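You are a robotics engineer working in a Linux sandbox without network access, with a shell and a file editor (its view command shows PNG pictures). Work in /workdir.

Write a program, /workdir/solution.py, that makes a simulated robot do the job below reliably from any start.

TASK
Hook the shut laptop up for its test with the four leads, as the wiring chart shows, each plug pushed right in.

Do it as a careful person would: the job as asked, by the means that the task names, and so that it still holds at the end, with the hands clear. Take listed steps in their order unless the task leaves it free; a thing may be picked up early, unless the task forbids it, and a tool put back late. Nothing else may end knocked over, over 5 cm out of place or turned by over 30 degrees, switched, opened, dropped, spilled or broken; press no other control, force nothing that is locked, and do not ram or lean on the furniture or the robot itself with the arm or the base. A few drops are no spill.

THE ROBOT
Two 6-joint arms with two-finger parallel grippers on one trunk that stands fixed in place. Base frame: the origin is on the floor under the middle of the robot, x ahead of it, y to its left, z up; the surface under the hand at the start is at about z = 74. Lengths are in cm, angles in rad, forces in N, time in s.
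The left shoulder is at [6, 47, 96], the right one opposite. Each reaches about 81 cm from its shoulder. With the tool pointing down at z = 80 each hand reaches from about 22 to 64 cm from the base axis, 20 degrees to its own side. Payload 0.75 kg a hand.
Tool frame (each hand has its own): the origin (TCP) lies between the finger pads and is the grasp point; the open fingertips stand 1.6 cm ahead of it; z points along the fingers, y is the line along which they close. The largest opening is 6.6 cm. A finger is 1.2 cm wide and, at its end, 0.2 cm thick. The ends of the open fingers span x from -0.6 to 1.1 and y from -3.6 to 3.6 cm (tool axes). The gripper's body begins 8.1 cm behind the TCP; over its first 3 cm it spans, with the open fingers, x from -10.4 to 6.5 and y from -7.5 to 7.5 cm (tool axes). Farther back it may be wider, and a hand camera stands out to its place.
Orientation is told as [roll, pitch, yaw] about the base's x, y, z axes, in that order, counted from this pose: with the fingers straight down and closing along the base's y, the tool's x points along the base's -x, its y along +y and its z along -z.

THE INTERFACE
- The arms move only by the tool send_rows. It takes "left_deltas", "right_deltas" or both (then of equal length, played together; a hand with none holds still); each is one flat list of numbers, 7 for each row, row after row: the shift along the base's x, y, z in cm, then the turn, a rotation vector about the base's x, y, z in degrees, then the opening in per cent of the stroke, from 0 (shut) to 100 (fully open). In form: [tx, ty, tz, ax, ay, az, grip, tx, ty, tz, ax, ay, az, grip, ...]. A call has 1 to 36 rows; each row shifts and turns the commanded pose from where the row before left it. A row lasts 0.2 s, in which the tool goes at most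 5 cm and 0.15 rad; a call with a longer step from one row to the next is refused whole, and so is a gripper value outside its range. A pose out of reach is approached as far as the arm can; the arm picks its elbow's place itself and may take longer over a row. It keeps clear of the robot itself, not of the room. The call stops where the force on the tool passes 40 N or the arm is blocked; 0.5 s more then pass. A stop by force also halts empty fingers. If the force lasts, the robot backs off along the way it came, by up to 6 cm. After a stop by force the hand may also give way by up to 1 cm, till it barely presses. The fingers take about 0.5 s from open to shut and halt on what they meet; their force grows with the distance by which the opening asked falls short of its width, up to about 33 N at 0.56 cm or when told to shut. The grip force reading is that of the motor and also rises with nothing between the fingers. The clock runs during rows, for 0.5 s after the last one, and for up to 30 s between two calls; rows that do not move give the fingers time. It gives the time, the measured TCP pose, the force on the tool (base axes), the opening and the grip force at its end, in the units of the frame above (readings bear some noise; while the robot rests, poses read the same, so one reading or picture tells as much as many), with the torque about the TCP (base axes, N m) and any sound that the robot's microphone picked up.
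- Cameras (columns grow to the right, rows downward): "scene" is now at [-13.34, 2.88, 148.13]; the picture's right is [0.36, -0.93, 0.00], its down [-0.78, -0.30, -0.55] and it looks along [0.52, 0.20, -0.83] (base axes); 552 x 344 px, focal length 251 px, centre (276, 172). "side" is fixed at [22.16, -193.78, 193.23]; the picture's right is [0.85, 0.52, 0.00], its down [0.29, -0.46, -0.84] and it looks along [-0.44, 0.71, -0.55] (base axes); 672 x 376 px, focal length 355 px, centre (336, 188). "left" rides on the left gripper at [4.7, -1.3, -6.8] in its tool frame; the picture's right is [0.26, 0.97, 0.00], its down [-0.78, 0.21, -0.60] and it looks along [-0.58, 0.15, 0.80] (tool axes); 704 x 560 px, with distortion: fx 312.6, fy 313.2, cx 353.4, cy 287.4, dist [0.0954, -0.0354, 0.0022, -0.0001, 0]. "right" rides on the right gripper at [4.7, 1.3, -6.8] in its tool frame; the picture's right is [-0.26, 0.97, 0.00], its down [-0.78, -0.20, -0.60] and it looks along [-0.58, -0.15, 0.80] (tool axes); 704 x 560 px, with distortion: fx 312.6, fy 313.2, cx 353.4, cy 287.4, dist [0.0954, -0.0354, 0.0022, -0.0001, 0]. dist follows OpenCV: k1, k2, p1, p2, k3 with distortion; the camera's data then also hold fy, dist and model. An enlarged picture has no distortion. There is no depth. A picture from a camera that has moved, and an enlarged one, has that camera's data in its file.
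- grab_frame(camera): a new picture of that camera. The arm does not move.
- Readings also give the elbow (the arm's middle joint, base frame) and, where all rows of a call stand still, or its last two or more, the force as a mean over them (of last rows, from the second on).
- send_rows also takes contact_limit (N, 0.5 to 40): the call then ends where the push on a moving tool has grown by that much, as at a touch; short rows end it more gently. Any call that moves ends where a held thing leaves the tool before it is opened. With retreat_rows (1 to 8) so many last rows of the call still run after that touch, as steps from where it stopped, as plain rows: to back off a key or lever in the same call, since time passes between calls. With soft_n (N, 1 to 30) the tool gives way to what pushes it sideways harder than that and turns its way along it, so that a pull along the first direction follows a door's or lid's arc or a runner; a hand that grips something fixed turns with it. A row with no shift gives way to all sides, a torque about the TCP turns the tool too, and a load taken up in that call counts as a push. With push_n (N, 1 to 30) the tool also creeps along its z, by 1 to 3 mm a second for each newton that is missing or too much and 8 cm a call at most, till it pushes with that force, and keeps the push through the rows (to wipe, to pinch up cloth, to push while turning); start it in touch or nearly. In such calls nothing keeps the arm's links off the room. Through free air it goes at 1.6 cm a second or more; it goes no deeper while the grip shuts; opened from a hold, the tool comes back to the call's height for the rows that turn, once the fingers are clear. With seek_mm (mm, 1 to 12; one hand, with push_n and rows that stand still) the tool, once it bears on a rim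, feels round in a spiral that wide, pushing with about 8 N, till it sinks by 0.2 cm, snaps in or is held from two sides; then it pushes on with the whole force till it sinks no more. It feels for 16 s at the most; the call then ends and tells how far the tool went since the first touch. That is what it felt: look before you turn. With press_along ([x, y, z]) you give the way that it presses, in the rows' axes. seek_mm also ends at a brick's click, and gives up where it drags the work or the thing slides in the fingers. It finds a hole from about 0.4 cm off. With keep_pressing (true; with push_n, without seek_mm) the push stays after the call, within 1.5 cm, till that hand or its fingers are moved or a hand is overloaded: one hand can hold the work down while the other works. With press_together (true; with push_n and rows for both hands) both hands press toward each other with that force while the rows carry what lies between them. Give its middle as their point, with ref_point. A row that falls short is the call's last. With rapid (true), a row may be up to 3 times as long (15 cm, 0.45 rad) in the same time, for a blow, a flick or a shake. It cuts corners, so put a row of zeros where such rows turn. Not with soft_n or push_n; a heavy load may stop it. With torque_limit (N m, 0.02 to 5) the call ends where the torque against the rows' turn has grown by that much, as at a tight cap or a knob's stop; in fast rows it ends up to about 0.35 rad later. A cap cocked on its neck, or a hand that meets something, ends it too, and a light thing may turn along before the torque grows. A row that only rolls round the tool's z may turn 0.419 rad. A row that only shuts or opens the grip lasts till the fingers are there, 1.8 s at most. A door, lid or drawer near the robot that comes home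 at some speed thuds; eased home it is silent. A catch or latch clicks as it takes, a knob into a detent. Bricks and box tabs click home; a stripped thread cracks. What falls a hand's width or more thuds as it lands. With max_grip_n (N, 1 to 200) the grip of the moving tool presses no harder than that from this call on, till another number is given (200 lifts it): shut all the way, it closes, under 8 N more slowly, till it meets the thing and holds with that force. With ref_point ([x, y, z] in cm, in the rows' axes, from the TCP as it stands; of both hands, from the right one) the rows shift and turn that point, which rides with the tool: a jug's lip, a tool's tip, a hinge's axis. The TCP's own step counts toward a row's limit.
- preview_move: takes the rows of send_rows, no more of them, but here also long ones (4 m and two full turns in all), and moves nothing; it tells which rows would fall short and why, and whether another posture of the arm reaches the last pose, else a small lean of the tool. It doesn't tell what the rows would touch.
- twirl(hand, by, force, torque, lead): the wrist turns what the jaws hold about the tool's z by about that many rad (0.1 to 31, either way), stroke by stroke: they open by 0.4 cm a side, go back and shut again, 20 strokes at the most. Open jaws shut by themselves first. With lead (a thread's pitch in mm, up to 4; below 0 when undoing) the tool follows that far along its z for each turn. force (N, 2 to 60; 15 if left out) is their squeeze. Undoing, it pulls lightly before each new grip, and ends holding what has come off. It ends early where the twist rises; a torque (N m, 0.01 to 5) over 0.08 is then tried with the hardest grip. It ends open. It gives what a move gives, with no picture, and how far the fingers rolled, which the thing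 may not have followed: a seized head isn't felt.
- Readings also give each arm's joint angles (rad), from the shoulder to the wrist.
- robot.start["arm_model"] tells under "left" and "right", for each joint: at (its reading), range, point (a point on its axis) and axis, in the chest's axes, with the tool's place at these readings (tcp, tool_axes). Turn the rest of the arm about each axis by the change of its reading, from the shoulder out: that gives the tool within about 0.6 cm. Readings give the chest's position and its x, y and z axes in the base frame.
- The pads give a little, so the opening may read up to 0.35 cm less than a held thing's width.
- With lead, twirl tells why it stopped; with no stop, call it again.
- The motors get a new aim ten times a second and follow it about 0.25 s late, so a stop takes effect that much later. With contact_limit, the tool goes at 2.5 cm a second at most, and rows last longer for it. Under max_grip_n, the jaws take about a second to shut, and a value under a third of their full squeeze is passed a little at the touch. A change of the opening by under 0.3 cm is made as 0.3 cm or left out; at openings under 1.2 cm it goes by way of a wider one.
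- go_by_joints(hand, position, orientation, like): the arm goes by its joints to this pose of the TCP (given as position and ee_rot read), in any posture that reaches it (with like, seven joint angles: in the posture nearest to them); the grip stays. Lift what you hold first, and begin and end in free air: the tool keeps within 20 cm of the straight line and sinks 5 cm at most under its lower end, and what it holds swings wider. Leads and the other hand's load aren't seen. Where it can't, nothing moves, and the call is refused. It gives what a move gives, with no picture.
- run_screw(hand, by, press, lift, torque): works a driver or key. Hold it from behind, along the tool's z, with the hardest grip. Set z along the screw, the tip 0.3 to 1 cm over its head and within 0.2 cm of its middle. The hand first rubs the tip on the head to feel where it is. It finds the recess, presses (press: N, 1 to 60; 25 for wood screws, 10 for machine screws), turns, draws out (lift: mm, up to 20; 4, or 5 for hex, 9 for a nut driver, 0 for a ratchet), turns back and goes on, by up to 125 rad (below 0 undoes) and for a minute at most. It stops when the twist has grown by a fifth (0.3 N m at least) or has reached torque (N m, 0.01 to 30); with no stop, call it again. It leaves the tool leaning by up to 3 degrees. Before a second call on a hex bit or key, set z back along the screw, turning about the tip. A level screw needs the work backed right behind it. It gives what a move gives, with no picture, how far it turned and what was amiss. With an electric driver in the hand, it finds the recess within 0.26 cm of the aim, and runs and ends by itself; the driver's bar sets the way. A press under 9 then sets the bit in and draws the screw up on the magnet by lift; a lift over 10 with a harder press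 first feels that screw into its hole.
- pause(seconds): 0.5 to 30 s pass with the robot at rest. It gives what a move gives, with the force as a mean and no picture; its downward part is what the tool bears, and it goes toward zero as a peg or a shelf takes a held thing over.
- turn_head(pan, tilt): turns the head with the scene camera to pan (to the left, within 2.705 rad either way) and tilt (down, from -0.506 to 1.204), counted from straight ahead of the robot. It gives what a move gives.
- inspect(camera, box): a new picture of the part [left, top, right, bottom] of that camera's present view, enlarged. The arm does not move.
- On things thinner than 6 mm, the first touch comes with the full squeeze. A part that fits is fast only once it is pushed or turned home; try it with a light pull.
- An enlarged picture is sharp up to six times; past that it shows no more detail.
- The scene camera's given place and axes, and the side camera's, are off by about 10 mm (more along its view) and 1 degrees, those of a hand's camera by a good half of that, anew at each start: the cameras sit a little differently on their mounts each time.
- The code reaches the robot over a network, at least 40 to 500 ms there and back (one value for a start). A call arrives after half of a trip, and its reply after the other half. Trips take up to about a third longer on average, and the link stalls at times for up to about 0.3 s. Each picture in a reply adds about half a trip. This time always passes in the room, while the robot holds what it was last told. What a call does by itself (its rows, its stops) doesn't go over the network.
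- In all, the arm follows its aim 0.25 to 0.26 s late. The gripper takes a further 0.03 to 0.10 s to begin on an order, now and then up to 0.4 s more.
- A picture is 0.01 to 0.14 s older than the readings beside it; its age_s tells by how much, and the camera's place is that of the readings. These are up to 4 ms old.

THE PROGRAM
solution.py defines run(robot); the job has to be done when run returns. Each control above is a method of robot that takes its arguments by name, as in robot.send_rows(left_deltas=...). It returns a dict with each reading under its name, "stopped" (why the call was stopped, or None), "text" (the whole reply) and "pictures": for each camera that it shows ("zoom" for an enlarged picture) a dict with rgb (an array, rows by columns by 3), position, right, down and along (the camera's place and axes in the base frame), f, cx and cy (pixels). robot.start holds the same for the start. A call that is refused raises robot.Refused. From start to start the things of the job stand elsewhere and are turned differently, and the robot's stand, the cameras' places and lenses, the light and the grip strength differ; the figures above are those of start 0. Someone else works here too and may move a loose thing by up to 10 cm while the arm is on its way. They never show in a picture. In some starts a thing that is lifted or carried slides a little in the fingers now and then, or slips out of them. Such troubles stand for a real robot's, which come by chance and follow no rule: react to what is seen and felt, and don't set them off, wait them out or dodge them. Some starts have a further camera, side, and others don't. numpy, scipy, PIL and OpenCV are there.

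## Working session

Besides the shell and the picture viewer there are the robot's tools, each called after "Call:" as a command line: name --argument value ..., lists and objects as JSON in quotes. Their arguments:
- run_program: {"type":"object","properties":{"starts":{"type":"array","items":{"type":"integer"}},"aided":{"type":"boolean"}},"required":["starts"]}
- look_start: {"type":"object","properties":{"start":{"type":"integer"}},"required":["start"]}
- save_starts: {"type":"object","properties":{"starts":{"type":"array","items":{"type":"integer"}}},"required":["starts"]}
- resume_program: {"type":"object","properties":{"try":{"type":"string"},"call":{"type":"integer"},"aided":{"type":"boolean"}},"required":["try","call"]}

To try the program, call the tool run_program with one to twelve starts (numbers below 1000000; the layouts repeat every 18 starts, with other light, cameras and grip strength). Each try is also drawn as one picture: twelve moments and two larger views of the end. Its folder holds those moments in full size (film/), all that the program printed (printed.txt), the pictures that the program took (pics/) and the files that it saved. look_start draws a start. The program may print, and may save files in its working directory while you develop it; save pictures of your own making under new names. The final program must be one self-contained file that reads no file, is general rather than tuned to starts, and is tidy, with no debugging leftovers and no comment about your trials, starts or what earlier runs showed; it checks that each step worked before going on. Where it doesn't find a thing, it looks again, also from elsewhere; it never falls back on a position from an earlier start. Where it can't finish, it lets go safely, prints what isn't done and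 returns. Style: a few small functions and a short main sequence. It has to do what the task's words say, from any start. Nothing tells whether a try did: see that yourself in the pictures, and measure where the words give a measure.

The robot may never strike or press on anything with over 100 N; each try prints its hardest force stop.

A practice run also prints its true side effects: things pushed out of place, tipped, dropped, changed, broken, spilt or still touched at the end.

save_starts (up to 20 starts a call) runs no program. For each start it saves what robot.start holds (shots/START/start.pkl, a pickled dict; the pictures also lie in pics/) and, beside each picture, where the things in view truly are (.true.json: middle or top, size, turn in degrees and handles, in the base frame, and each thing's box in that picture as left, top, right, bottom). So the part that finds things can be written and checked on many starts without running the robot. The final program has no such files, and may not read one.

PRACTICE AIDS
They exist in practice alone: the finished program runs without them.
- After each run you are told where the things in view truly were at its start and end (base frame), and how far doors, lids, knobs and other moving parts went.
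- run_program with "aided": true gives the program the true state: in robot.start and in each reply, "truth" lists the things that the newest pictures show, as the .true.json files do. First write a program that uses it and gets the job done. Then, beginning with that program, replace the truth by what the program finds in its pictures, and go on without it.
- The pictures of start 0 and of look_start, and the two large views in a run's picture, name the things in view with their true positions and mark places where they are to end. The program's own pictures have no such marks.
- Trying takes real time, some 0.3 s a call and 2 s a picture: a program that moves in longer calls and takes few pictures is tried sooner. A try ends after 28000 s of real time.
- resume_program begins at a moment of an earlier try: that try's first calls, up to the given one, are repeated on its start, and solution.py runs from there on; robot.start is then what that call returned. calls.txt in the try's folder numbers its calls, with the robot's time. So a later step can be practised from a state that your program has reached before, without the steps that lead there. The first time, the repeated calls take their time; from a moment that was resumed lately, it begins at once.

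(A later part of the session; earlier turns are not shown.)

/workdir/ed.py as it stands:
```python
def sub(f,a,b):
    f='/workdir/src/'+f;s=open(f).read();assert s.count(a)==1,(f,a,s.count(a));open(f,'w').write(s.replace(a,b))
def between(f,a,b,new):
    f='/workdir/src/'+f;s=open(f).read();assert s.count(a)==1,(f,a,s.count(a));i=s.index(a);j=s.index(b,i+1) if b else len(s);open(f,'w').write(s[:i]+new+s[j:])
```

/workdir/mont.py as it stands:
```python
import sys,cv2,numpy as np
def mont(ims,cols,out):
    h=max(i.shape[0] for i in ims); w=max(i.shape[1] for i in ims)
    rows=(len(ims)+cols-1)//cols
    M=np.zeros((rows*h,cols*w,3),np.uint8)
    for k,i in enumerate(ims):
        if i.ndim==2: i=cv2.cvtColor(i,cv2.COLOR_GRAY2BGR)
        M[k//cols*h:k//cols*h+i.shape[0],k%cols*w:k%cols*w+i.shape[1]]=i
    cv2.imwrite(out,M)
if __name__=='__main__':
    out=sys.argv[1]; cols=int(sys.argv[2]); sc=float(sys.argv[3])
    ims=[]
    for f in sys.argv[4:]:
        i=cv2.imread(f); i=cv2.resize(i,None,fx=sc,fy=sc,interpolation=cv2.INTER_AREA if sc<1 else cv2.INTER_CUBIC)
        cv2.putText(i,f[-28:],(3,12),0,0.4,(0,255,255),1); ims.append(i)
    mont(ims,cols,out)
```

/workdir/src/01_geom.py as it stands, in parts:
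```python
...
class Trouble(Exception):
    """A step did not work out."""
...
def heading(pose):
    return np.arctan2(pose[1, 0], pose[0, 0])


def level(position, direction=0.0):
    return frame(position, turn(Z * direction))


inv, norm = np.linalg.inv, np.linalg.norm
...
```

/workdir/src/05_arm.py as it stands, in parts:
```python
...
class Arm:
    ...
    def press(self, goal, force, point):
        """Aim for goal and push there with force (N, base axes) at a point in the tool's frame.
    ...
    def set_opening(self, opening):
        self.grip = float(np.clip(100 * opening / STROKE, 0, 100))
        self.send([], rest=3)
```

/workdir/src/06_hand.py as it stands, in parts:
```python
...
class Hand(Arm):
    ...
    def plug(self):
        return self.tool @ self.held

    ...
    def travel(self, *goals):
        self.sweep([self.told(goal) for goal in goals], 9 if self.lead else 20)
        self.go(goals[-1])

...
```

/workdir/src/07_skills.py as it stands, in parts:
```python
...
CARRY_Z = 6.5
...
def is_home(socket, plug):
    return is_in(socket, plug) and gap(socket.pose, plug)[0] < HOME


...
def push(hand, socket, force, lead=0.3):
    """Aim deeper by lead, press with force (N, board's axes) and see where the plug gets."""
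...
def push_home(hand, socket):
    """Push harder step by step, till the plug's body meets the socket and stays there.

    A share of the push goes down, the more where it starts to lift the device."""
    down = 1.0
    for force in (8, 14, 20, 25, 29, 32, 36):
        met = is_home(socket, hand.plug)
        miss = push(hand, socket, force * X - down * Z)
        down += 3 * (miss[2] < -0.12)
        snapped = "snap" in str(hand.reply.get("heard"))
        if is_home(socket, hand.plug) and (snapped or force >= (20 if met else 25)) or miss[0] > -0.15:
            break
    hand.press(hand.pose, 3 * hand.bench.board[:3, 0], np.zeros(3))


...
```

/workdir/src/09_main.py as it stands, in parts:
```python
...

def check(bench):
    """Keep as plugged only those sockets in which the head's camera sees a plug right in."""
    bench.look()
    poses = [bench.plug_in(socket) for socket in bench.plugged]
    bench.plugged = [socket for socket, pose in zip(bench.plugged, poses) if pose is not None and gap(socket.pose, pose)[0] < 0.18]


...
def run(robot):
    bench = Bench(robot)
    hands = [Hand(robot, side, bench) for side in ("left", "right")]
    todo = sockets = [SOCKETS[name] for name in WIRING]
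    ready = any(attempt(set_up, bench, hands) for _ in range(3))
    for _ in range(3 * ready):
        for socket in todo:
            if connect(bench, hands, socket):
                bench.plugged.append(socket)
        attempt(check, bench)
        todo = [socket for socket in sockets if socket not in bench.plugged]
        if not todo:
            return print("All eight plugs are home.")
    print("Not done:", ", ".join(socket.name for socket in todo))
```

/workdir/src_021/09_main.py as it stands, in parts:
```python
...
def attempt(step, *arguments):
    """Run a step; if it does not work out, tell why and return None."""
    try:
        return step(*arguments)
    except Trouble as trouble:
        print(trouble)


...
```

Call:
run_program --starts '[4,7,8,9,13,15,16,17]' --aided true

```text
start 4: the program ran to its end; ended at 533 s after 543 calls; force stops 0; side effects: none; picture: runs/025_start4/film.png
truly, at the start (base frame, cm): black power lead middle [29.0, 32.0, 75.1]; black power plug middle [31.4, 17.2, 75.4], turned 180.0 degrees; black power plug middle [26.4, 17.3, 75.4], turned 180.0 degrees; yellow network lead middle [38.4, 33.6, 75.1]; yellow network plug middle [40.8, 20.5, 75.4], turned 180.0 degrees; yellow network plug middle [35.8, 20.5, 75.4], turned 180.0 degrees; blue data lead middle [38.0, -32.1, 75.0]; blue data plug middle [40.6, -19.2, 75.3], turned 0.0 degrees; blue data plug middle [35.6, -19.2, 75.3], turned 0.0 degrees; red video lead middle [28.7, -30.3, 75.0]; red video plug middle [31.2, -15.7, 75.3], turned 0.0 degrees; red video plug middle [26.2, -15.6, 75.3], turned 0.0 degrees; network switch middle [50.9, 23.3, 77.7], turned -90.0 degrees; shut laptop middle [46.0, 0.7, 78.7], turned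 -90.0 degrees; beige work board middle [40.0, 0.8, 76.0], turned -90.0 degrees; wiring chart middle [64.4, 9.0, 88.7], turned -90.0 degrees
truly, at the end (base frame, cm): black power lead middle [27.9, 25.4, 76.0]; black power plug middle [44.7, 34.7, 78.6], turned -89.0 degrees; black power plug middle [35.3, 8.9, 78.1], turned -92.0 degrees; yellow network lead middle [28.7, 16.3, 76.3]; yellow network plug middle [44.8, 23.3, 78.3], turned -90.0 degrees; yellow network plug middle [35.5, 3.4, 78.1], turned -91.0 degrees; blue data lead middle [28.5, -14.0, 76.3]; blue data plug middle [44.4, -19.5, 78.3], turned -91.0 degrees; blue data plug middle [35.2, -2.0, 78.2], turned -90.0 degrees; red video lead middle [31.5, -27.8, 76.5]; red video plug middle [44.3, -38.1, 78.3], turned -91.0 degrees; red video plug middle [35.2, -7.4, 78.1], turned -90.0 degrees; power unit middle [51.2, 37.2, 78.1], turned -90.0 degrees; test monitor middle [50.8, -35.8, 82.1], turned -90.0 degrees
All eight plugs are home.

start 7: the program ran to its end; ended at 583 s after 589 calls; force stops 0; side effects: none; picture: runs/025_start7/film.png
truly, at the start (base frame, cm): black power lead middle [34.0, 38.4, 75.1]; black power plug middle [36.4, 23.7, 75.4], turned 180.0 degrees; black power plug middle [31.4, 23.7, 75.4], turned 180.0 degrees; yellow network lead middle [43.4, 40.1, 75.1]; yellow network plug middle [45.9, 27.0, 75.4], turned 180.0 degrees; yellow network plug middle [40.9, 27.0, 75.4], turned 180.0 degrees; blue data lead middle [43.1, -25.7, 75.0]; blue data plug middle [45.6, -12.7, 75.3], turned 0.0 degrees; blue data plug middle [40.6, -12.7, 75.3], turned 0.0 degrees; red video lead middle [33.7, -23.9, 75.0]; red video plug middle [36.3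, -9.2, 75.3], turned 0.0 degrees; red video plug middle [31.3, -9.2, 75.3], turned 0.0 degrees; shut laptop middle [51.1, 7.2, 78.7], turned -90.0 degrees; beige work board middle [45.1, 7.2, 76.0], turned -90.0 degrees; drive dock middle [55.7, -15.4, 80.7], turned -90.0 degrees; network switch middle [56.0, 29.8, 77.7], turned -90.0 degrees
truly, at the end (base frame, cm): black power lead middle [33.0, 31.9, 76.0]; black power plug middle [40.3, 15.3, 78.1], turned -91.0 degrees; yellow network lead middle [33.8, 22.8, 76.3]; yellow network plug middle [40.5, 10.0, 78.1], turned -91.0 degrees; blue data lead middle [33.5, -7.3, 76.2]; blue data plug middle [40.3, 4.5, 78.1], turned -90.0 degrees; red video lead middle [35.5, -20.9, 76.3]; red video plug middle [49.4, -31.7, 78.3], turned -91.0 degrees; red video plug middle [40.2, -0.9, 78.1], turned -89.0 degrees; power unit middle [56.2, 43.7, 78.1], turned -90.0 degrees
All eight plugs are home.

start 8: the program ran to its end; ended at 829 s after 626 calls; force stops 0; side effects: none; picture: runs/025_start8/film.png
truly, at the start (base frame, cm): black power lead middle [42.9, 20.0, 75.1]; black power plug middle [45.6, 5.3, 75.4], turned -179.0 degrees; black power plug middle [40.6, 5.2, 75.4], turned -179.0 degrees; yellow network lead middle [52.3, 21.9, 75.1]; yellow network plug middle [54.9, 8.8, 75.4], turned -179.0 degrees; yellow network plug middle [49.9, 8.7, 75.4], turned -179.0 degrees; blue data lead middle [53.2, -43.9, 75.0]; blue data plug middle [55.5, -30.9, 75.3], turned 1.0 degrees; blue data plug middle [50.5, -31.0, 75.3], turned 1.0 degrees; red video lead middle [43.7, -42.3, 75.0]; red video plug middle [46.0, -27.6, 75.3], turned 1.0 degrees; red video plug middle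 [41.0, -27.6, 75.3], turned 1.0 degrees; shut laptop middle [60.5, -10.9, 78.7], turned -89.0 degrees; beige work board middle [54.5, -11.0, 76.0], turned -89.0 degrees; network switch middle [65.0, 11.7, 77.7], turned -89.0 degrees; drive dock middle [65.6, -33.5, 80.7], turned -89.0 degrees
truly, at the end (base frame, cm): black power lead middle [41.8, 13.1, 76.0]; black power plug middle [58.6, 23.1, 78.6], turned -88.0 degrees; black power plug middle [49.7, -2.9, 78.1], turned -90.0 degrees; yellow network lead middle [43.0, 4.3, 76.3]; yellow network plug middle [59.0, 11.6, 78.3], turned -89.0 degrees; yellow network plug middle [49.9, -8.3, 78.1], turned -90.0 degrees; blue data lead middle [43.3, -25.8, 76.2]; blue data plug middle [59.4, -31.1, 78.3], turned -89.0 degrees; blue data plug middle [49.8, -13.8, 78.1], turned -89.0 degrees; red video lead middle [45.2, -39.1, 76.3]; red video plug middle [59.6, -49.8, 78.3], turned -90.0 degrees; red video plug middle [49.9, -19.2, 78.1], turned -88.0 degrees
All eight plugs are home.

start 9: the program ran to its end; ended at 997 s after 700 calls; force stops 0; side effects: none; picture: runs/025_start9/film.png
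truly, at the start (base frame, cm): black power lead middle [34.2, 42.2, 75.1]; black power plug middle [36.7, 27.5, 75.4], turned -180.0 degrees; black power plug middle [31.7, 27.4, 75.4], turned -180.0 degrees; yellow network lead middle [43.6, 43.9, 75.1]; yellow network plug middle [46.1, 30.8, 75.4], turned -180.0 degrees; yellow network plug middle [41.1, 30.8, 75.4], turned -180.0 degrees; blue data lead middle [43.7, -21.9, 75.0]; blue data plug middle [46.1, -8.9, 75.3], turned 0.0 degrees; blue data plug middle [41.1, -8.9, 75.3], turned 0.0 degrees; red video lead middle [34.3, -20.1, 75.0]; red video plug middle [36.7, -5.4, 75.3], turned 0.0 degrees; red video plug middle [31.7, -5.4, 75.3], turned 0.0 degrees; drive dock middle [56.3, -11.5, 80.7], turned -90.0 degrees; shut laptop middle [51.4, 11.0, 78.7], turned -90.0 degrees; beige work board middle [45.4, 11.0, 76.0], turned -90.0 degrees; test monitor middle [56.3, -25.4, 82.1], turned -90.0 degrees
truly, at the end (base frame, cm): black power lead middle [33.4, 35.9, 75.9]; black power plug middle [50.0, 45.1, 78.6], turned -89.0 degrees; black power plug middle [40.7, 19.1, 78.1], turned -90.0 degrees; yellow network lead middle [34.1, 26.4, 76.4]; yellow network plug middle [50.2, 33.6, 78.3], turned -88.0 degrees; yellow network plug middle [40.9, 13.8, 78.1], turned -91.0 degrees; blue data lead middle [34.1, -3.8, 76.2]; blue data plug middle [50.1, -9.2, 78.3], turned -90.0 degrees; blue data plug middle [40.7, 8.3, 78.1], turned -89.0 degrees; red video lead middle [36.5, -17.0, 76.3]; red video plug middle [50.1, -27.8, 78.3], turned -91.0 degrees; red video plug middle [40.8, 2.9, 78.1], turned -90.0 degrees; power unit middle [56.4, 47.6, 78.1], turned -90.0 degrees
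Not done: laptop POWER

start 13: the program ran to its end; ended at 747 s after 623 calls; force stops 0; side effects: none; picture: runs/025_start13/film.png
truly, at the start (base frame, cm): black power lead middle [39.1, 33.6, 75.1]; black power plug middle [41.7, 18.9, 75.4], turned -180.0 degrees; black power plug middle [36.7, 18.8, 75.4], turned -180.0 degrees; yellow network lead middle [48.5, 35.4, 75.1]; yellow network plug middle [51.1, 22.2, 75.4], turned -180.0 degrees; yellow network plug middle [46.1, 22.2, 75.4], turned -180.0 degrees; blue data lead middle [48.9, -30.4, 75.0]; blue data plug middle [51.3, -17.5, 75.3], turned 0.0 degrees; blue data plug middle [46.3, -17.5, 75.3], turned 0.0 degrees; red video lead middle [39.5, -28.7, 75.0]; red video plug middle [41.9, -14.0, 75.3], turned 0.0 degrees; red video plug middle [36.9, -14.0, 75.3], turned 0.0 degrees; shut laptop middle [56.5, 2.5, 78.7], turned -90.0 degrees; beige work board middle [50.5, 2.5, 76.0], turned -90.0 degrees; network switch middle [61.2, 25.1, 77.7], turned -90.0 degrees; drive dock middle [61.4, -20.1, 80.7], turned -90.0 degrees
truly, at the end (base frame, cm): black power lead middle [38.3, 27.3, 76.0]; black power plug middle [54.9, 36.6, 78.6], turned -89.0 degrees; black power plug middle [45.7, 10.6, 78.1], turned -91.0 degrees; yellow network lead middle [39.1, 17.9, 76.3]; yellow network plug middle [55.1, 25.1, 78.3], turned -89.0 degrees; yellow network plug middle [45.9, 5.2, 78.1], turned -91.0 degrees; blue data lead middle [39.0, -11.9, 76.2]; blue data plug middle [45.8, -0.3, 78.1], turned -89.0 degrees; red video lead middle [41.5, -25.2, 76.3]; red video plug middle [55.3, -36.3, 78.3], turned -90.0 degrees; red video plug middle [45.8, -5.7, 78.1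], turned -90.0 degrees
All eight plugs are home.

start 15: the program ran to its end; ended at 661 s after 588 calls; force stops 0; side effects: none; picture: runs/025_start15/film.png
truly, at the start (base frame, cm): black power lead middle [29.0, 27.1, 75.1]; black power plug middle [31.6, 12.4, 75.4], turned -180.0 degrees; black power plug middle [26.6, 12.3, 75.4], turned -180.0 degrees; yellow network lead middle [38.4, 28.9, 75.1]; yellow network plug middle [41.0, 15.7, 75.4], turned -180.0 degrees; yellow network plug middle [36.0, 15.7, 75.4], turned -180.0 degrees; blue data lead middle [38.8, -36.9, 75.0]; blue data plug middle [41.3, -24.0, 75.3], turned 0.0 degrees; blue data plug middle [36.3, -24.0, 75.3], turned 0.0 degrees; red video lead middle [29.4, -35.2, 75.0]; red video plug middle [31.8, -20.5, 75.3], turned 0.0 degrees; red video plug middle [26.8, -20.5, 75.3], turned 0.0 degrees; network switch middle [51.1, 18.7, 77.7], turned -90.0 degrees; shut laptop middle [46.4, -4.0, 78.7], turned -90.0 degrees; beige work board middle [40.4, -4.0, 76.0], turned -90.0 degrees; power unit middle [51.0, 32.6, 78.1], turned -90.0 degrees
truly, at the end (base frame, cm): black power lead middle [28.1, 20.8, 76.0]; black power plug middle [44.7, 30.0, 78.6], turned -88.0 degrees; black power plug middle [35.5, 4.1, 78.1], turned -91.0 degrees; yellow network lead middle [28.9, 11.4, 76.4]; yellow network plug middle [45.0, 18.6, 78.3], turned -88.0 degrees; yellow network plug middle [35.8, -1.3, 78.1], turned -92.0 degrees; blue data lead middle [29.0, -18.8, 76.3]; blue data plug middle [45.1, -24.2, 78.3], turned -90.0 degrees; blue data plug middle [35.6, -6.8, 78.2], turned -88.0 degrees; red video lead middle [31.7, -32.4, 76.4]; red video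 plug middle [45.2, -42.8, 78.3], turned -91.0 degrees; red video plug middle [35.7, -12.2, 78.1], turned -89.0 degrees; test monitor middle [51.6, -40.4, 82.1], turned -90.0 degrees
All eight plugs are home.

start 16: the program ran to its end; ended at 638 s after 550 calls; force stops 0; side effects: none; picture: runs/025_start16/film.png
truly, at the start (base frame, cm): black power lead middle [34.6, 21.2, 75.1]; black power plug middle [37.1, 6.4, 75.4], turned -180.0 degrees; black power plug middle [32.1, 6.4, 75.4], turned -180.0 degrees; yellow network lead middle [44.0, 22.9, 75.1]; yellow network plug middle [46.5, 9.8, 75.4], turned -180.0 degrees; yellow network plug middle [41.5, 9.8, 75.4], turned -180.0 degrees; blue data lead middle [44.0, -42.9, 75.0]; blue data plug middle [46.5, -29.9, 75.3], turned 0.0 degrees; blue data plug middle [41.5, -29.9, 75.3], turned 0.0 degrees; red video lead middle [34.6, -41.1, 75.0]; red video plug middle [37.1, -26.4, 75.3], turned 0.0 degrees; red video plug middle [32.1, -26.4, 75.3], turned 0.0 degrees; shut laptop middle [51.8, -10.0, 78.7], turned -90.0 degrees; network switch middle [56.6, 12.6, 77.7], turned -90.0 degrees; beige work board middle [45.8, -10.0, 76.0], turned -90.0 degrees; drive dock middle [56.6, -32.6, 80.7], turned -90.0 degrees
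truly, at the end (base frame, cm): black power lead middle [33.4, 13.8, 76.0]; black power plug middle [41.0, -1.8, 78.1], turned -92.0 degrees; yellow network lead middle [34.4, 5.5, 76.3]; yellow network plug middle [41.2, -7.2, 78.1], turned -92.0 degrees; blue data lead middle [34.5, -24.8, 76.3]; blue data plug middle [50.4, -30.2, 78.3], turned -91.0 degrees; blue data plug middle [41.1, -12.7, 78.1], turned -90.0 degrees; red video lead middle [37.4, -38.6, 76.4]; red video plug middle [50.4, -48.8, 78.3], turned -90.0 degrees; red video plug middle [41.1, -18.1, 78.1], turned -89.0 degrees; test monitor middle [56.8, -46.5, 82.1], turned -90.0 degrees
All eight plugs are home.

start 17: the program ran to its end; ended at 699 s after 571 calls; force stops 0; side effects: none; picture: runs/025_start17/film.png
truly, at the start (base frame, cm): black power lead middle [34.6, 21.2, 75.1]; black power plug middle [37.1, 6.4, 75.4], turned -180.0 degrees; black power plug middle [32.1, 6.4, 75.4], turned -180.0 degrees; yellow network lead middle [44.0, 22.9, 75.1]; yellow network plug middle [46.5, 9.8, 75.4], turned -180.0 degrees; yellow network plug middle [41.5, 9.8, 75.4], turned -180.0 degrees; blue data lead middle [44.0, -42.9, 75.0]; blue data plug middle [46.5, -29.9, 75.3], turned 0.0 degrees; blue data plug middle [41.5, -29.9, 75.3], turned 0.0 degrees; red video lead middle [34.6, -41.1, 75.0]; red video plug middle [37.1, -26.4, 75.3], turned 0.0 degrees; red video plug middle [32.1, -26.4, 75.3], turned 0.0 degrees; network switch middle [56.6, 12.6, 77.7], turned -90.0 degrees; shut laptop middle [51.8, -10.0, 78.7], turned -90.0 degrees; beige work board middle [45.8, -10.0, 76.0], turned -90.0 degrees; power unit middle [56.6, 26.5, 78.1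], turned -90.0 degrees
truly, at the end (base frame, cm): black power lead middle [33.4, 14.3, 76.0]; black power plug middle [50.4, 24.1, 78.6], turned -89.0 degrees; black power plug middle [41.0, -1.9, 78.1], turned -92.0 degrees; yellow network lead middle [34.4, 5.5, 76.3]; yellow network plug middle [50.5, 12.6, 78.3], turned -89.0 degrees; yellow network plug middle [41.2, -7.2, 78.1], turned -92.0 degrees; blue data lead middle [34.5, -24.8, 76.3]; blue data plug middle [50.4, -30.2, 78.3], turned -90.0 degrees; blue data plug middle [41.1, -12.7, 78.2], turned -90.0 degrees; red video lead middle [37.7, -38.7, 76.5]; red video plug middle [50.4, -48.9, 78.3], turned -91.0 degrees; red video plug middle [41.1, -18.2, 78.1], turned -88.0 degrees; test monitor middle [56.9, -46.5, 82.1], turned -90.0 degrees
All eight plugs are home.
```

```bash
cd /workdir; python3 summ.py runs/025_start{4,7,8,9,13,15,16,17} | cut -c1-330
```

```text
##### runs/025_start4 board [42.25 -0.69 75.41] -0.0121763
[9] 19 V: L 0.25/18 L3 0:.74 8:.35 14:-.12* => -0.13
[123] laptop POWER: L 0.25/18 L4 0:.79 8:.52 14:.29 20:-.16* => -0.15
[245] IN 2: R 0.25/18 L5 0:.79 4:.68 8:.59 14:.37 20:-.06* => -0.05
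[293] laptop VIDEO: R 0.25/18 L4 0:.79 2~:.74 2~:.73 8:.62 14:.55 20:.34 25:.32(6,7) 29:-.05* => -0.04
[345] PORT 2: L 0.25/18 L3 0:1.13 8:.72 14:.48 20:.21 25:.05* =>  0.04
[391] laptop NETWORK: L 0.25/18 L3 0:1.12(9,1) 2~:1.02 8:.57 14:.25 20:-.03 25:-.04 => -0.04
[435] DATA: R 0.25/18 L3 0:.81(-13,4) 2~:.77(-9,4) 2~:.73 {[473] pm 0.35} 8:.53 14:.30 20:-.11* => -0.07
[482] laptop DATA: R 0.25/18 L3 0:.83 2~:.68 8:.40 14:-.04* => -0.02 <lPOWER 0.98 0.11> <lNETWORK 0.77 0.03> {[537] !! All eight plugs are home.}
##### runs/025_start7 board [46.65  6.41 74.4 ] -0.0013120
[9] 19 V: L 0.25/18 L5 0:.78 8:.53 14:.33 20:-.10* => -0.12
[54] laptop POWER: L 0.25/18 L3 0:.78(9,-6) 2~:.70 8:.46 14:.33 20:.25 25:-.13* => -0.11
[98] IN 2: R 0.25/18 L3 0:.84(-9,1) 2~:.71 8:.61 14:.44 20:-.04* =>  0.00
[140] laptop VIDEO: R 0.25/18 L3 0:.82 4:.77 8:.64 8:.65 14:.51 20:.14* 25:-.02 =>  0.00
[188] PORT 2: L 0.25/18 L3 0:1.06 8:.70 14:.25 20:-.05* => -0.03
[232] laptop NETWORK: L 0.25/18 L5 0:.96 8:.51 14:.18 20:-.12* => -0.07
[280] DATA: R 0.25/18 L3 0:.83(-22,12) 2~:.71 8:.47 14:-.08* => -0.07
[324] laptop DATA: R 0.11/24 L8 0:.84(-11,0) 2~:.80 6:.68 8:.65 14:.59 20:.34 25:-.04* => -0.02 {[395] !! All eight plugs are home.}
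##### runs/025_start8 board [ 56.22 -10.67  76.  ] 0.01813
[9] 19 V: L 0.25/18 L3 0:.84 8:.58 14:.37 20:-.07* => -0.06
[83] laptop POWER: L 0.25/18 {[139] relay [-12.    6.    0.6] -44.81357842047914}
[139] laptop POWER: R 0.09/18 {[192] pm 0.57} L5 0:.86 4:.68 8:.64 14:.50 20:.35 25:-.07* => -0.06
[221] IN 2: R 0.25/18 L6 0:.84(1,22) 2~:.79 6:.62 8:.50 14:.12 20:-.03 => -0.01
[275] laptop VIDEO: R 0.25/18 L3 0:.74 8:.59 14:.44 20:-.03* => -0.01
[317] PORT 2: L 0.11/24 L3 0:1.13 8:.67 {[353] pm 0.57} 14:.28(1,-17) 20:.04(2,-10)* =>  0.07
[360] laptop NETWORK: L 0.25/18 {[378] relay [-12.     6.     0.65] -43.55497327708376}
[378] laptop NETWORK: R 0.08/12 L3 0:1.12(8,16) 2~:1.07(11,1) 2~:1.03 8:.60 14:.23 20:.00 25:-.00 =>  0.02
[421] DATA: R 0.25/18 L5 0:.78(-9,5) 2~:.66 8:.46 14:.29 20:-.11* => -0.08
[467] laptop DATA: R 0.25/18 L3 0:.81 4:.67 8:.59 14:.44 20:-.06* => -0.02 <19 V 0.76 -0.05> {[524] !! All eight plugs are home.}
##### runs/025_start9 board [46.79 10.33 74.47] -0.0042092
[9] 19 V: L 0.25/18 L3 0:.83 8:.59 14:.39 20:.27 25:-.16* => -0.08
[52] laptop POWER: L 0.25/18 L3 0:.83(12,-12) 2~:.72 8:.54 14:.38 20:-.10* => -0.16
[95] IN 2: R 0.25/18 L4 0:.86 2~:.79 6:.66 8:.59 14:.40 20:-.05* => -0.02
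[141] laptop VIDEO: R 0.14/24 L3 0:.84 4:.74 8:.62 14:.44 20:-.02* => -0.01
[183] PORT 2: L 0.25/18 {[207] pm 0.47} L6 0:1.06 8:.55 14:-.00* =>  0.03
[230] laptop NETWORK: L 0.25/18 L4 0:1.10 2~:.99 8:.57 14:.14 20:-.07 25:-.07 => -0.01
[276] DATA: R 0.25/18 L4 0:.81 4:.66 2~:.62 8:.44 14:.02 20:-.08 => -0.08
[328] laptop DATA: R 0.25/18 {[346] relay [-9.  -4.   0.5] 37.74333300459937}
[346] laptop DATA: L 0.25/18 L3 0:.78(-10,1) 2~:.74 8:.56 14:.41 20:.34 25:-.08* => -0.05 <lPOWER 1.00 0.22>
[404] laptop POWER: <lPOWER 0.99 0.23> {[411] seat [ 0.03  0.00 -0.01|-0.2 -2.3  1.0]} 8:.03 14:.02 20:-.02 =>  0.03 <lNETWORK 0.78 -0.02> <lPOWER 0.97 0.21>
[444] laptop POWER: <lPOWER 0.97 0.20> {[451] seat [ 0.02  0.06 -0.01|-0.1 -1.2 -0.3]} 8:.04(9,5) 14:.04(9,4) 20:.04 =>  0.10 <lNETWORK 0.78 -0.02> <lPOWER 0.97 0.22> {[484] !! Not done: laptop POWER}
##### runs/025_start13 board [51.25  2.13 77.12] -0.0054037
[9] 19 V: L 0.25/18 L3 0:.83 8:.55 14:.32 20:-.13* => -0.12
[54] laptop POWER: L 0.25/18 L3 0:.79 8:.39 14:-.08* => -0.06
[92] IN 2: R 0.25/18 L3 0:.80 4:.66 8:.58 14:.39 20:-.05* => -0.03
[134] laptop VIDEO: R 0.25/18 L6 0:.78 2~:.71 2~:.62(9,2) 2~:.63(9,1) 2~:.63 2~:.58 8:.56 14:.33 20:-.06* => -0.04
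[190] PORT 2: L 0.25/18 {[212] pm 0.58} L3 0:1.18 4:.96 8:.65 14:.40 20:.03* =>  0.06
[235] laptop NETWORK: L 0.25/18 L6 0:1.27(-16,15) 2~:1.12(10,-13) 2~:1.00 8:.69 14:.39 20:-.05* =>  0.03
[283] DATA: R 0.25/18 L3 0:.76(-8,5) 2~:.72 2~:.67 2~:.66 8:.50 14:.26 20:-.01 25:-.06 => -0.03
[331] laptop DATA: R 0.17/24 L4 0:.80 4:.62 8:.49 14:.31 20:-.08* => -0.04 <lPOWER 0.90 0.25>
[392] laptop POWER: <lPOWER 0.87 0.25> {[399] seat [ 0.05  0.01  0.01| 0.1 -2.0  0.8]} 8:.02(10,3) 14:.01(10,3) 20:.01(10,2) => -0.02 <lPOWER 0.87 0.12> {[434] !! All eight plugs are home.}
##### runs/025_start15 board [42.71 -4.13 74.98] -0.0009276
[9] 19 V: L 0.25/18 {[102] pm 0.58} L6 0:.78(17,11) 2~:.65 8:.44 14:.31 20:-.09* => -0.10
[131] laptop POWER: L 0.21/18 L3 0:.78 8:.40 14:-.12* => -0.11
[232] IN 2: R 0.23/18 L3 0:.82 4:.65 8:.47 14:-.03* => -0.02
[272] laptop VIDEO: R 0.25/18 L4 0:.84(9,3) 2~:.75 6:.60 8:.55 14:.42 20:.08 25:-.07 => -0.06
[320] PORT 2: L 0.25/18 L3 0:1.13 8:.70 14:.57 20:.13 25:.03 =>  0.05
[364] laptop NETWORK: L 0.25/18 L7 0:1.06(-7,6) 2~:.99 8:.66 14:.22 20:-.03* => -0.01
[414] DATA: R 0.25/18 L4 0:.77(-10,7) 2~:.63 8:.41 14:-.11* => -0.09
[456] laptop DATA: R 0.25/18 L3 0:.75 4:.59 8:.43 14:-.06* => -0.07 {[511] !! All eight plugs are home.}
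##### runs/025_start16 board [47.24 -9.63 76.89] 0.01659112
[9] 19 V: L 0.25/18 L5 0:.71(-1,9) 8:.39 14:.18(1,10) 20:-.15* => -0.10
[57] laptop POWER: L 0.23/24 L3 0:.77 8:.42 14:.21 20:-.15* => -0.14
[99] IN 2: R 0.25/18 L3 0:.76 4:.59 8:.43 14:.32 20:.30 25:-.08 => -0.04
[147] laptop VIDEO: R 0.25/18 L3 0:.88(-16,1) 2~:.82(-10,1) 2~:.78 6:.62 8:.61 14:.59 20:.37 25:-.05* => -0.03
[197] PORT 2: L 0.25/18 L3 0:1.32(25,15) 2~:1.04 2~:.94 8:.57 14:.22 20:-.01* =>  0.01
[249] laptop NETWORK: L 0.03/30 L4 0:1.16(-7,17) 2~:1.02 8:.68 14:.19 20:.09 25:-.01 => -0.03
[297] DATA: R 0.25/18 L3 0:.64 8:.37 14:-.08* => -0.12
[335] laptop DATA: R 0.25/18 L3 0:.82(-22,-2) 2~:.63 2~:.61 8:.41 14:-.08* => -0.05 <19 V 0.76 0.02> <lPOWER 1.00 0.12> {[394] !! All eight plugs are home.}
##### runs/025_start17 board [ 46.97 -10.94  75.62] -0.0030
 mount [0.99, 0.99, 1.0] [np.float64(0.0), np.float64(0.01), np.float64(0.14)]
[9] 19 V: L 0.25/18 L3 0:.84 8:.59 14:.39 20:.25 25:-.17* => -0.10
[55] laptop POWER: L 0.23/24 {[81] pm 0.44} L3 0:.88 4:.73 8:.50 14:.36 20:-.04* =>  0.01
[102] IN 2: R 0.25/18 L4 0:.73(1,11) 2~:.60(5,13) 8:.50 14:.16 20:-.04 25:-.05 => -0.05
[148] laptop VIDEO: R 0.25/18 L3 0:.86 2~:.76 6:.63 2~:.63 2~:.64 2~:.62 8:.61 14:.56(1,9) 20:.35(5,10) 25:.34(5,9) 29:-.13(10,5)* => -0.08
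[200] PORT 2: L 0.25/18 {[218] pm 0.57} L3 0:1.05 8:.57 14:.19 20:-.05 25:-.05 => -0.02
[247] laptop NETWORK: L 0.03/30 L6 0:1.19(5,-26) 2~:.96 8:.52 14:.19 20:-.02 25:-.02 =>  0.12
[295] DATA: R 0.25/18 {[314] loc 0.59} L4 0:.82 2~:.74 8:.58(5,8) 14:.40 20:-.09* => -0.02
[339] laptop DATA: R 0.25/18 L3 0:.76(-5,-10) 2~:.59 8:.33(1,9) 14:-.12(2,10)* => -0.13 <lPOWER 1.00 0.13> {[394] !! All eight plugs are home.}
```

```bash
cd /workdir && cat > e1.py <<'EOF'
from ed import *
between('07_skills.py','''    down = 1.0
''','''    hand.press(hand.pose, 3 *''','''    down, snapped = 1.0, False
    for force in (8, 14, 20, 25, 29, 32, 36):
        miss = push(hand, socket, force * X - down * Z)
        down += 3 * (miss[2] < -0.12)
        snapped |= "snap" in str(hand.reply.get("heard"))
        if is_home(socket, hand.plug) and (snapped or force >= 29) or miss[0] > -0.15:
            break
''')
sub('07_skills.py','''till the plug's body meets the socket and stays there.''','''till the plug's body meets the socket with a snap or under a firm push.''')
sub('09_main.py','''def check(bench):
    """Keep as plugged only those sockets in which the head's camera sees a plug right in."""''','''def check(bench, slack):
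    """Keep as plugged only those sockets in which the head's camera sees a plug, out by less than slack."""''')
sub('09_main.py','[0] < 0.18]','[0] < slack]')
sub('09_main.py','''    ready = any(attempt(set_up, bench, hands) for _ in range(3))
    for _ in range(3 * ready):
''','''    ready = any(attempt(set_up, bench, hands) for _ in range(3))
    for slack in (0.2, 0.35, 0.35) if ready else ():
''')
sub('09_main.py','attempt(check, bench)','attempt(check, bench, slack)')
EOF
python3 e1.py; cat > exp/drop.py <<'EOF'

_carry=carry;DROPPED=set();RNG=np.random.default_rng(int(time.time()))
def carry(hand,goal):
    key=(hand.lead.name,len(hand.bench.plugged))
    if key not in DROPPED and goal[2,3]>2:
        DROPPED.add(key);share=RNG.choice([0.0,0.3,0.6,0.85,1.0,1.0])
        start=hand.plug
        if share==1: _carry(hand,goal)
        else:
            a,b=(level((*p[:2,3],CARRY_Z),heading(p)) for p in (start,goal))
            mid=level((min(a[0,3],b[0,3]),a[1,3]+share*(b[1,3]-a[1,3]),CARRY_Z),heading(a)+share*(heading(b)-heading(a)))
            hand.travel(a@inv(hand.held),mid@inv(hand.held))
        hand.set_opening(3.2);hand.set_opening(0)
        raise Trouble('TEST drop at %.2f %s'%(share,hand.plug[:3,3].round(1)))
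    _carry(hand,goal)
EOF
python3 build.py exp/hooks.py exp/drop.py
```

```text
(no output)
```

Call:
run_program --starts '[20,23,30]' --aided true

```text
start 20: the program ran to its end; ended at 1053 s after 938 calls; force stops 0; side effects: none; picture: runs/026_start20/film.png
truly, at the start (base frame, cm): black power lead middle [28.2, 37.5, 75.1]; black power plug middle [30.7, 22.8, 75.4], turned -180.0 degrees; black power plug middle [25.7, 22.7, 75.4], turned -180.0 degrees; yellow network lead middle [37.6, 39.2, 75.1]; yellow network plug middle [40.1, 26.1, 75.4], turned -180.0 degrees; yellow network plug middle [35.1, 26.1, 75.4], turned -180.0 degrees; blue data lead middle [37.7, -26.6, 75.0]; blue data plug middle [40.2, -13.6, 75.3], turned 0.0 degrees; blue data plug middle [35.2, -13.6, 75.3], turned 0.0 degrees; red video lead middle [28.3, -24.8, 75.0]; red video plug middle [30.8, -10.1, 75.3], turned 0.0 degrees; red video plug middle [25.8, -10.1, 75.3], turned 0.0 degrees; shut laptop middle [45.4, 6.4, 78.7], turned -90.0 degrees; drive dock middle [50.3, -16.2, 80.7], turned -90.0 degrees; beige work board middle [39.4, 6.3, 76.0], turned -90.0 degrees; test monitor middle [50.3, -30.1, 82.1], turned -90.0 degrees
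truly, at the end (base frame, cm): black power lead middle [27.2, 31.1, 76.0]; black power plug middle [43.8, 40.4, 78.6], turned -88.0 degrees; black power plug middle [34.7, 14.4, 78.1], turned -91.0 degrees; yellow network lead middle [28.0, 21.8, 76.3]; yellow network plug middle [44.1, 28.9, 78.3], turned -89.0 degrees; yellow network plug middle [34.8, 9.0, 78.1], turned -91.0 degrees; blue data lead middle [28.1, -8.6, 76.3]; blue data plug middle [44.0, -13.9, 78.3], turned -90.0 degrees; blue data plug middle [34.7, 3.6, 78.2], turned -90.0 degrees; red video lead middle [30.4, -22.0, 76.3]; red video plug middle [44.0, -32.5, 78.3], turned -90.0 degrees; red video plug middle [34.6, -1.9, 78.1], turned -86.0 degrees; power unit middle [50.3, 42.8, 78.1], turned -90.0 degrees
TEST drop at 1.00 [ 2.7 33.4  6.6]
the black power plug is not where it was expected
the black power plug is not where it was expected
the black power plug is not in the fingers
TEST drop at 1.00 [-7.9  7.3  5.9]
TEST drop at 0.00 [ -8.8 -15.    6.6]
TEST drop at 0.00 [-13.6 -14.6   6.9]
TEST drop at 0.85 [ 1.1 21.2  7.2]
TEST drop at 1.00 [-7.4  2.2  6. ]
TEST drop at 0.60 [  0.6 -19.1   6.5]
TEST drop at 0.85 [-6.5 -4.7  6.3]
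All eight plugs are home.

start 23: the program ran to its end; ended at 1835 s after 1373 calls; force stops 8, the hardest at 41 N; side effects: none; picture: runs/026_start23/film.png
truly, at the start (base frame, cm): black power lead middle [34.0, 26.4, 75.1]; black power plug middle [36.6, 11.6, 75.4], turned -180.0 degrees; black power plug middle [31.6, 11.6, 75.4], turned -180.0 degrees; yellow network lead middle [43.4, 28.1, 75.1]; yellow network plug middle [46.0, 15.0, 75.4], turned -180.0 degrees; yellow network plug middle [40.9, 15.0, 75.4], turned -180.0 degrees; blue data lead middle [43.8, -37.6, 75.0]; blue data plug middle [46.2, -24.7, 75.3], turned 0.0 degrees; blue data plug middle [41.2, -24.7, 75.3], turned 0.0 degrees; red video lead middle [34.4, -36.0, 75.0]; red video plug middle [36.8, -21.2, 75.3], turned 0.0 degrees; red video plug middle [31.8, -21.3, 75.3], turned 0.0 degrees; network switch middle [56.0, 17.9, 77.7], turned -90.0 degrees; power unit middle [55.9, 31.8, 78.1], turned -90.0 degrees; shut laptop middle [51.4, -4.7, 78.7], turned -90.0 degrees; beige work board middle [45.4, -4.7, 76.0], turned -90.0 degrees
truly, at the end (base frame, cm): black power lead middle [32.7, 18.4, 76.0]; black power plug middle [49.8, 29.5, 78.6], turned -89.0 degrees; black power plug middle [40.7, 3.6, 78.1], turned -91.0 degrees; yellow network lead middle [34.0, 10.7, 76.2]; yellow network plug middle [50.1, 18.0, 78.3], turned -88.0 degrees; yellow network plug middle [40.9, -1.8, 78.1], turned -91.0 degrees; blue data lead middle [34.1, -19.1, 76.2]; blue data plug middle [50.1, -24.7, 78.3], turned -90.0 degrees; blue data plug middle [40.7, -7.3, 78.1], turned -89.0 degrees; red video lead middle [34.0, -38.8, 75.7]; red video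 plug middle [50.1, -43.6, 78.2], turned -85.0 degrees; red video plug middle [35.1, -18.2, 75.8], turned -60.0 degrees
0.00 [-13.5  15.1   6.6]
TEST drop at 0.30 [ -8.7 -22.3   6.6]
the right arm was stopped: stopped in row 24 (right hand): the force on the tool passed its limit at 40 N (the readings are from after the stop); the commanded pose is now the measured one
the right arm was stopped: stopped in row 3 (right hand): the force on the tool passed its limit at 40 N (the readings are from after the stop); the commanded pose is now the measured one
the right arm was stopped: stopped in row 9 (right hand): the force on the tool passed its limit at 40 N (the readings are from after the stop); the commanded pose is now the measured one
the right arm was stopped: stopped in row 1 (right hand): the force on the tool passed its limit at 40 N (the readings are from after the stop); the commanded pose is now the measured one
the right arm was stopped: stopped in row 6 (right hand): the arm was blocked; the commanded pose is now the measured one
the plug does not go into laptop VIDEO
the red video plug is not where it was expected
the red video plug is not where it was expected
the red video plug is not where it was expected
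TEST drop at 0.60 [ 0.6 20.8  6.4]
TEST drop at 1.00 [-7.1  2.2  6.6]
TEST drop at 1.00 [  2.6 -19.3   6.5]
TEST drop at 0.60 [-6.5 -8.   6.7]
TEST drop at 0.00 [ -9.6 -13.    6.7]
the right arm was stopped: stopped in row 3 (right hand): the force on the tool passed its limit at 40 N (the readings are from after the stop); the commanded pose is now the measured one
the right arm was stopped: stopped in row 2 (right hand): the force on the tool passed its limit at 40 N (the readings are from after the stop); the commanded pose is now the measured one
the right arm was stopped: stopped in row 8 (right hand): the force on the tool passed its limit at 40 N (the readings are from after the stop); the commanded pose is now the measured one
the right arm was stopped: stopped in row 8 (right hand): the force on the tool passed its limit at 41 N (the readings are from after the stop); the commanded pose is now the measured one
the plug does not go into laptop VIDEO
the red video plug is not where it was expected
the red video plug is not where it was expected
the red video plug is not where it was expected
the red video plug is not where it was expected
the red video plug is not where it was expected
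the red video plug is not where it was expected
the red video plug is not where it was expected
the red video plug is not where it was expected
Not done: laptop VIDEO

start 30: the program ran to its end; ended at 1522 s after 1001 calls; force stops 0; side effects: none; picture: runs/026_start30/film.png
truly, at the start (base frame, cm): black power lead middle [39.2, 18.8, 75.1]; black power plug middle [41.5, 4.1, 75.4], turned 179.0 degrees; black power plug middle [36.5, 4.1, 75.4], turned 179.0 degrees; yellow network lead middle [48.6, 20.4, 75.1]; yellow network plug middle [50.9, 7.3, 75.4], turned 179.0 degrees; yellow network plug middle [45.9, 7.3, 75.4], turned 179.0 degrees; blue data lead middle [47.9, -45.3, 75.0]; blue data plug middle [50.6, -32.4, 75.3], turned -1.0 degrees; blue data plug middle [45.6, -32.4, 75.3], turned -1.0 degrees; red video lead middle [38.6, -43.5, 75.0]; red video plug middle [41.2, -28.8, 75.3], turned -1.0 degrees; red video plug middle [36.2, -28.8, 75.3], turned -1.0 degrees; drive dock middle [60.6, -35.2, 80.7], turned -91.0 degrees; test monitor middle [60.5, -49.1, 82.1], turned -91.0 degrees; shut laptop middle [56.1, -12.5, 78.7], turned -91.0 degrees; beige work board middle [50.1, -12.5, 76.0], turned -91.0 degrees
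truly, at the end (base frame, cm): black power lead middle [37.7, 11.0, 76.0]; black power plug middle [55.0, 21.6, 78.6], turned -90.0 degrees; black power plug middle [45.3, -4.2, 78.1], turned -92.0 degrees; yellow network lead middle [38.8, 3.0, 76.3]; yellow network plug middle [55.0, 10.1, 78.3], turned -89.0 degrees; yellow network plug middle [45.5, -9.7, 78.1], turned -91.0 degrees; blue data lead middle [38.8, -33.9, 76.1]; blue data plug middle [54.4, -32.7, 78.3], turned -90.0 degrees; blue data plug middle [42.6, -21.2, 78.7], turned -45.0 degrees; red video lead middle [40.3, -40.4, 76.2]; red video plug middle [54.2, -51.4, 78.3], turned -91.0 degrees; red video plug middle [45.2, -20.5, 78.1], turned -91.0 degrees
TEST drop at 0.85 [-8.7 30.9  7.2]
TEST drop at 0.00 [-13.7  14.8   6.5]
TEST drop at 0.30 [ -8.3 -22.3   6.7]
TEST drop at 1.00 [-6.7 -7.5  6.3]
TEST drop at 0.60 [ 1.  20.5  7.3]
TEST drop at 1.00 [-7.1  2.6  6.5]
TEST drop at 1.00 [  2.7 -20.1   6.4]
TEST drop at 0.60 [-6.3 -8.6  7. ]
no loose blue data plug is to be seen in reach
no loose blue data plug is to be seen in reach
the blue data plug is not where it was expected
the blue data plug is not where it was expected
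no loose blue data plug is to be seen in reach
no loose blue data plug is to be seen in reach
no loose blue data plug is to be seen in reach
the blue data plug is not where it was expected
the blue data plug is not where it was expected
no loose blue data plug is to be seen in reach
no loose blue data plug is to be seen in reach
no loose blue data plug is to be seen in reach
the blue data plug is not where it was expected
the blue data plug is not where it was expected
Not done: laptop DATA
```

```bash
cd /workdir && python3 summ.py runs/026_start23 | grep "VIDEO\|IN 2" | cut -c1-520 | head -12; python3 summ.py runs/026_start20 | head -6 | cut -c1-420;  python3 summ.py runs/026_start30 | grep "laptop DATA" | cut -c1-300 | head -4
```

```text
[158] IN 2: R 0.25/18 {[178] !! TEST drop at 0.30 [ -8.7 -22.3   6.6]}
[178] IN 2: R 0.25/18 L3 0:.77 4:.68 8:.59 14:.47 20:.14 25:-.03 29:-.02 =>  0.01
[224] laptop VIDEO: R 0.25/18 {[244] !! the right arm was stopped: stopped in row 24 (right hand)}
[244] laptop VIDEO: R 0.19/18 {[256] pm 0.48} {[257] pm 0.48} {[266] pm 0.53} {[267] !! the right arm was stopped: stopped in row 3 (right hand):} {[269] pm 0.58} {[270] !! the right arm was stopped: stopped in row 9 (right hand):} {[272] !! the right arm was stopped: stopped in row 1 (right hand):} {[274] !! the right arm was stopped: stopped in row 6 (right hand):} {[276] !! the plug does not go into laptop VIDEO}
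[276] laptop VIDEO: R 0.22/18 {[296] pm 0.40} {[297] pm 0.46} {[298] pm 0.53} {[298] !! the red video plug is not where it was expected}
[298] laptop VIDEO: R 0.21/18 {[326] pm 0.26} {[327] pm 0.41} {[328] pm 0.51} {[328] !! the red video plug is not where it was expected}
[328] laptop VIDEO: R 0.19/18 {[356] pm 0.37} {[357] pm 0.44} {[358] pm 0.50} {[358] !! the red video plug is not where it was expected}
[642] laptop VIDEO: R 0.19/18 {[658] pm 0.56} {[663] pm 0.26} {[664] pm 0.32} {held 1.91 [-0.42 -0.05 -0.21|-1.0 14.6 -1.4]} {[665] !! TEST drop at 0.00 [ -9.6 -13.    6.7]}
[665] laptop VIDEO: R 0.21/18 {[675] pm 0.59} {[682] pm 0.58} {[685] pm 0.29} {[686] pm 0.50} {held 1.87 [-0.36 -0.02  0.08| 0.6 11.6 -0.4]} {[689] pm 0.54} {[690] !! the right arm was stopped: stopped in row 3 (right hand):} {[692] pm 0.45} {[693] !! the right arm was stopped: stopped in row 2 (right hand):} {[695] !! the right arm was stopped: stopped in row 8 (right hand):} {[697] !! the right arm was stopped: stopped in row 8 (right hand):} {[699] !! the plug does not go into laptop VIDEO}
[699] laptop VIDEO: R 0.25/18 {[711] pm 0.56} {[720] pm 0.38} {[721] pm 0.51} {[722] pm 0.56} {[722] !! the red video plug is not where it was expected}
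[722] laptop VIDEO: R 0.25/18 {[745] pm 0.54} {[752] pm 0.30} {[753] pm 0.47} {[754] pm 0.48} {[754] !! the red video plug is not where it was expected}
[754] laptop VIDEO: R 0.25/18 {[782] pm 0.31} {[783] pm 0.40} {[784] pm 0.53} {[784] !! the red video plug is not where it was expected} <IN 2 0.98 0.12>
##### runs/026_start20 board [40.43  6.61 74.91] 0.00862245
[9] 19 V: L 0.25/18 {[111] !! TEST drop at 1.00 [ 2.7 33.4  6.6]}
[111] 19 V: L 0.14/12 {[202] pm 0.59} {[205] pm 0.59} {[208] pm 0.59} {[209] pm 0.58} {[210] pm 0.58} {[210] !! the black power plug is not where it was expected}
[210] 19 V: L 0.14/12 {[308] pm 0.31} {[309] pm 0.39} {[310] pm 0.38} {[310] !! the black power plug is not where it was expected}
[310] 19 V: L 0.14/12 {[340] pm 0.59} {[343] pm 0.53} {[344] pm 0.52} {[347] pm 0.59} {[353] pm 0.59} {[356] pm 0.58} {[359] !! the black power plug is not in the fingers}
[359] 19 V: L 0.14/12 L4 0:.71 8:.43 14:-.03* => -0.04
[483] laptop DATA: R 0.25/18 {[503] !! TEST drop at 0.60 [-6.3 -8.6  7. ]}
[519] laptop DATA: R 0.01/30 {[536] pm 0.06} {[537] pm 0.28} {[538] pm 0.00} {[538] !! the blue data plug is not where it was expected}
[538] laptop DATA: R 0.01/30 {[555] pm 0.07} {[556] pm 0.17} {[557] pm 0.37} {[557] !! the blue data plug is not where it was expected} <19 V 0.73 0.01> <lVIDEO 0.68 0.02>
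[596] laptop DATA: R 0.00/30 {[613] pm 0.06} {[614] pm 0.32} {[615] pm 0.42} {[615] !! the blue data plug is not where it was expected}
```

```bash
cd /workdir && grep -n "^\[2[2-7][0-9]\]" runs/026_start23/log.txt | grep -v "found\|socket" | cut -c1-230 | head -24; python3 mont.py v/a.png 3 0.8 runs/026_start23/t{230,243,244,250,255,266}_*.jpg
```

```text
116:[220] push [29.  0. -1.] -0.02 [-0.92 -0.00 -0.04| 0.3 -0.2  0.0] [-26.69, -0.07, -0.56] {}
117:[224] released [ 0.01 -0.00 -0.05| 0.5 -0.6 -0.2]
118:[224] == laptop VIDEO
122:[232] loose [([-13.8, -15.0, 0.5], 93)]
123:[232] way right 0.25 17.999999999999986
124:[242] pick [-0.07 -0.03 -0.04| 0.1 -0.0 -0.2]
125:[244] held 1.87 [-0.03 -0.02 -0.01|-0.1 -0.4 -0.1]
126:[244] !! the right arm was stopped: stopped in row 24 (right hand): the force on the tool passed its limit at 40 N (the readings are from after the stop); the commanded pose is now the measured one
127:[244] == laptop VIDEO
131:[252] loose [([-8.2, -13.9, 0.5], 43)]
132:[252] way right 0.19 17.999999999999986
133:[254]    plug match 0.60
134:[256]    plug match 0.48
135:[257]    plug match 0.48
136:[262] pick [-0.01  0.04  0.04| 0.2 -0.1  0.3]
137:[264] held 1.87 [-0.03 -0.02  0.11|-0.1 -0.2  0.3]
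138:[266]    plug match 0.53
139:[267] !! the right arm was stopped: stopped in row 3 (right hand): the force on the tool passed its limit at 40 N (the readings are from after the stop); the commanded pose is now the measured one
140:[269]    plug match 0.58
141:[270] !! the right arm was stopped: stopped in row 9 (right hand): the force on the tool passed its limit at 40 N (the readings are from after the stop); the commanded pose is now the measured one
142:[272] !! the right arm was stopped: stopped in row 1 (right hand): the force on the tool passed its limit at 40 N (the readings are from after the stop); the commanded pose is now the measured one
143:[274] !! the right arm was stopped: stopped in row 6 (right hand): the arm was blocked; the commanded pose is now the measured one
144:[276] !! the plug does not go into laptop VIDEO
145:[276] == laptop VIDEO
```

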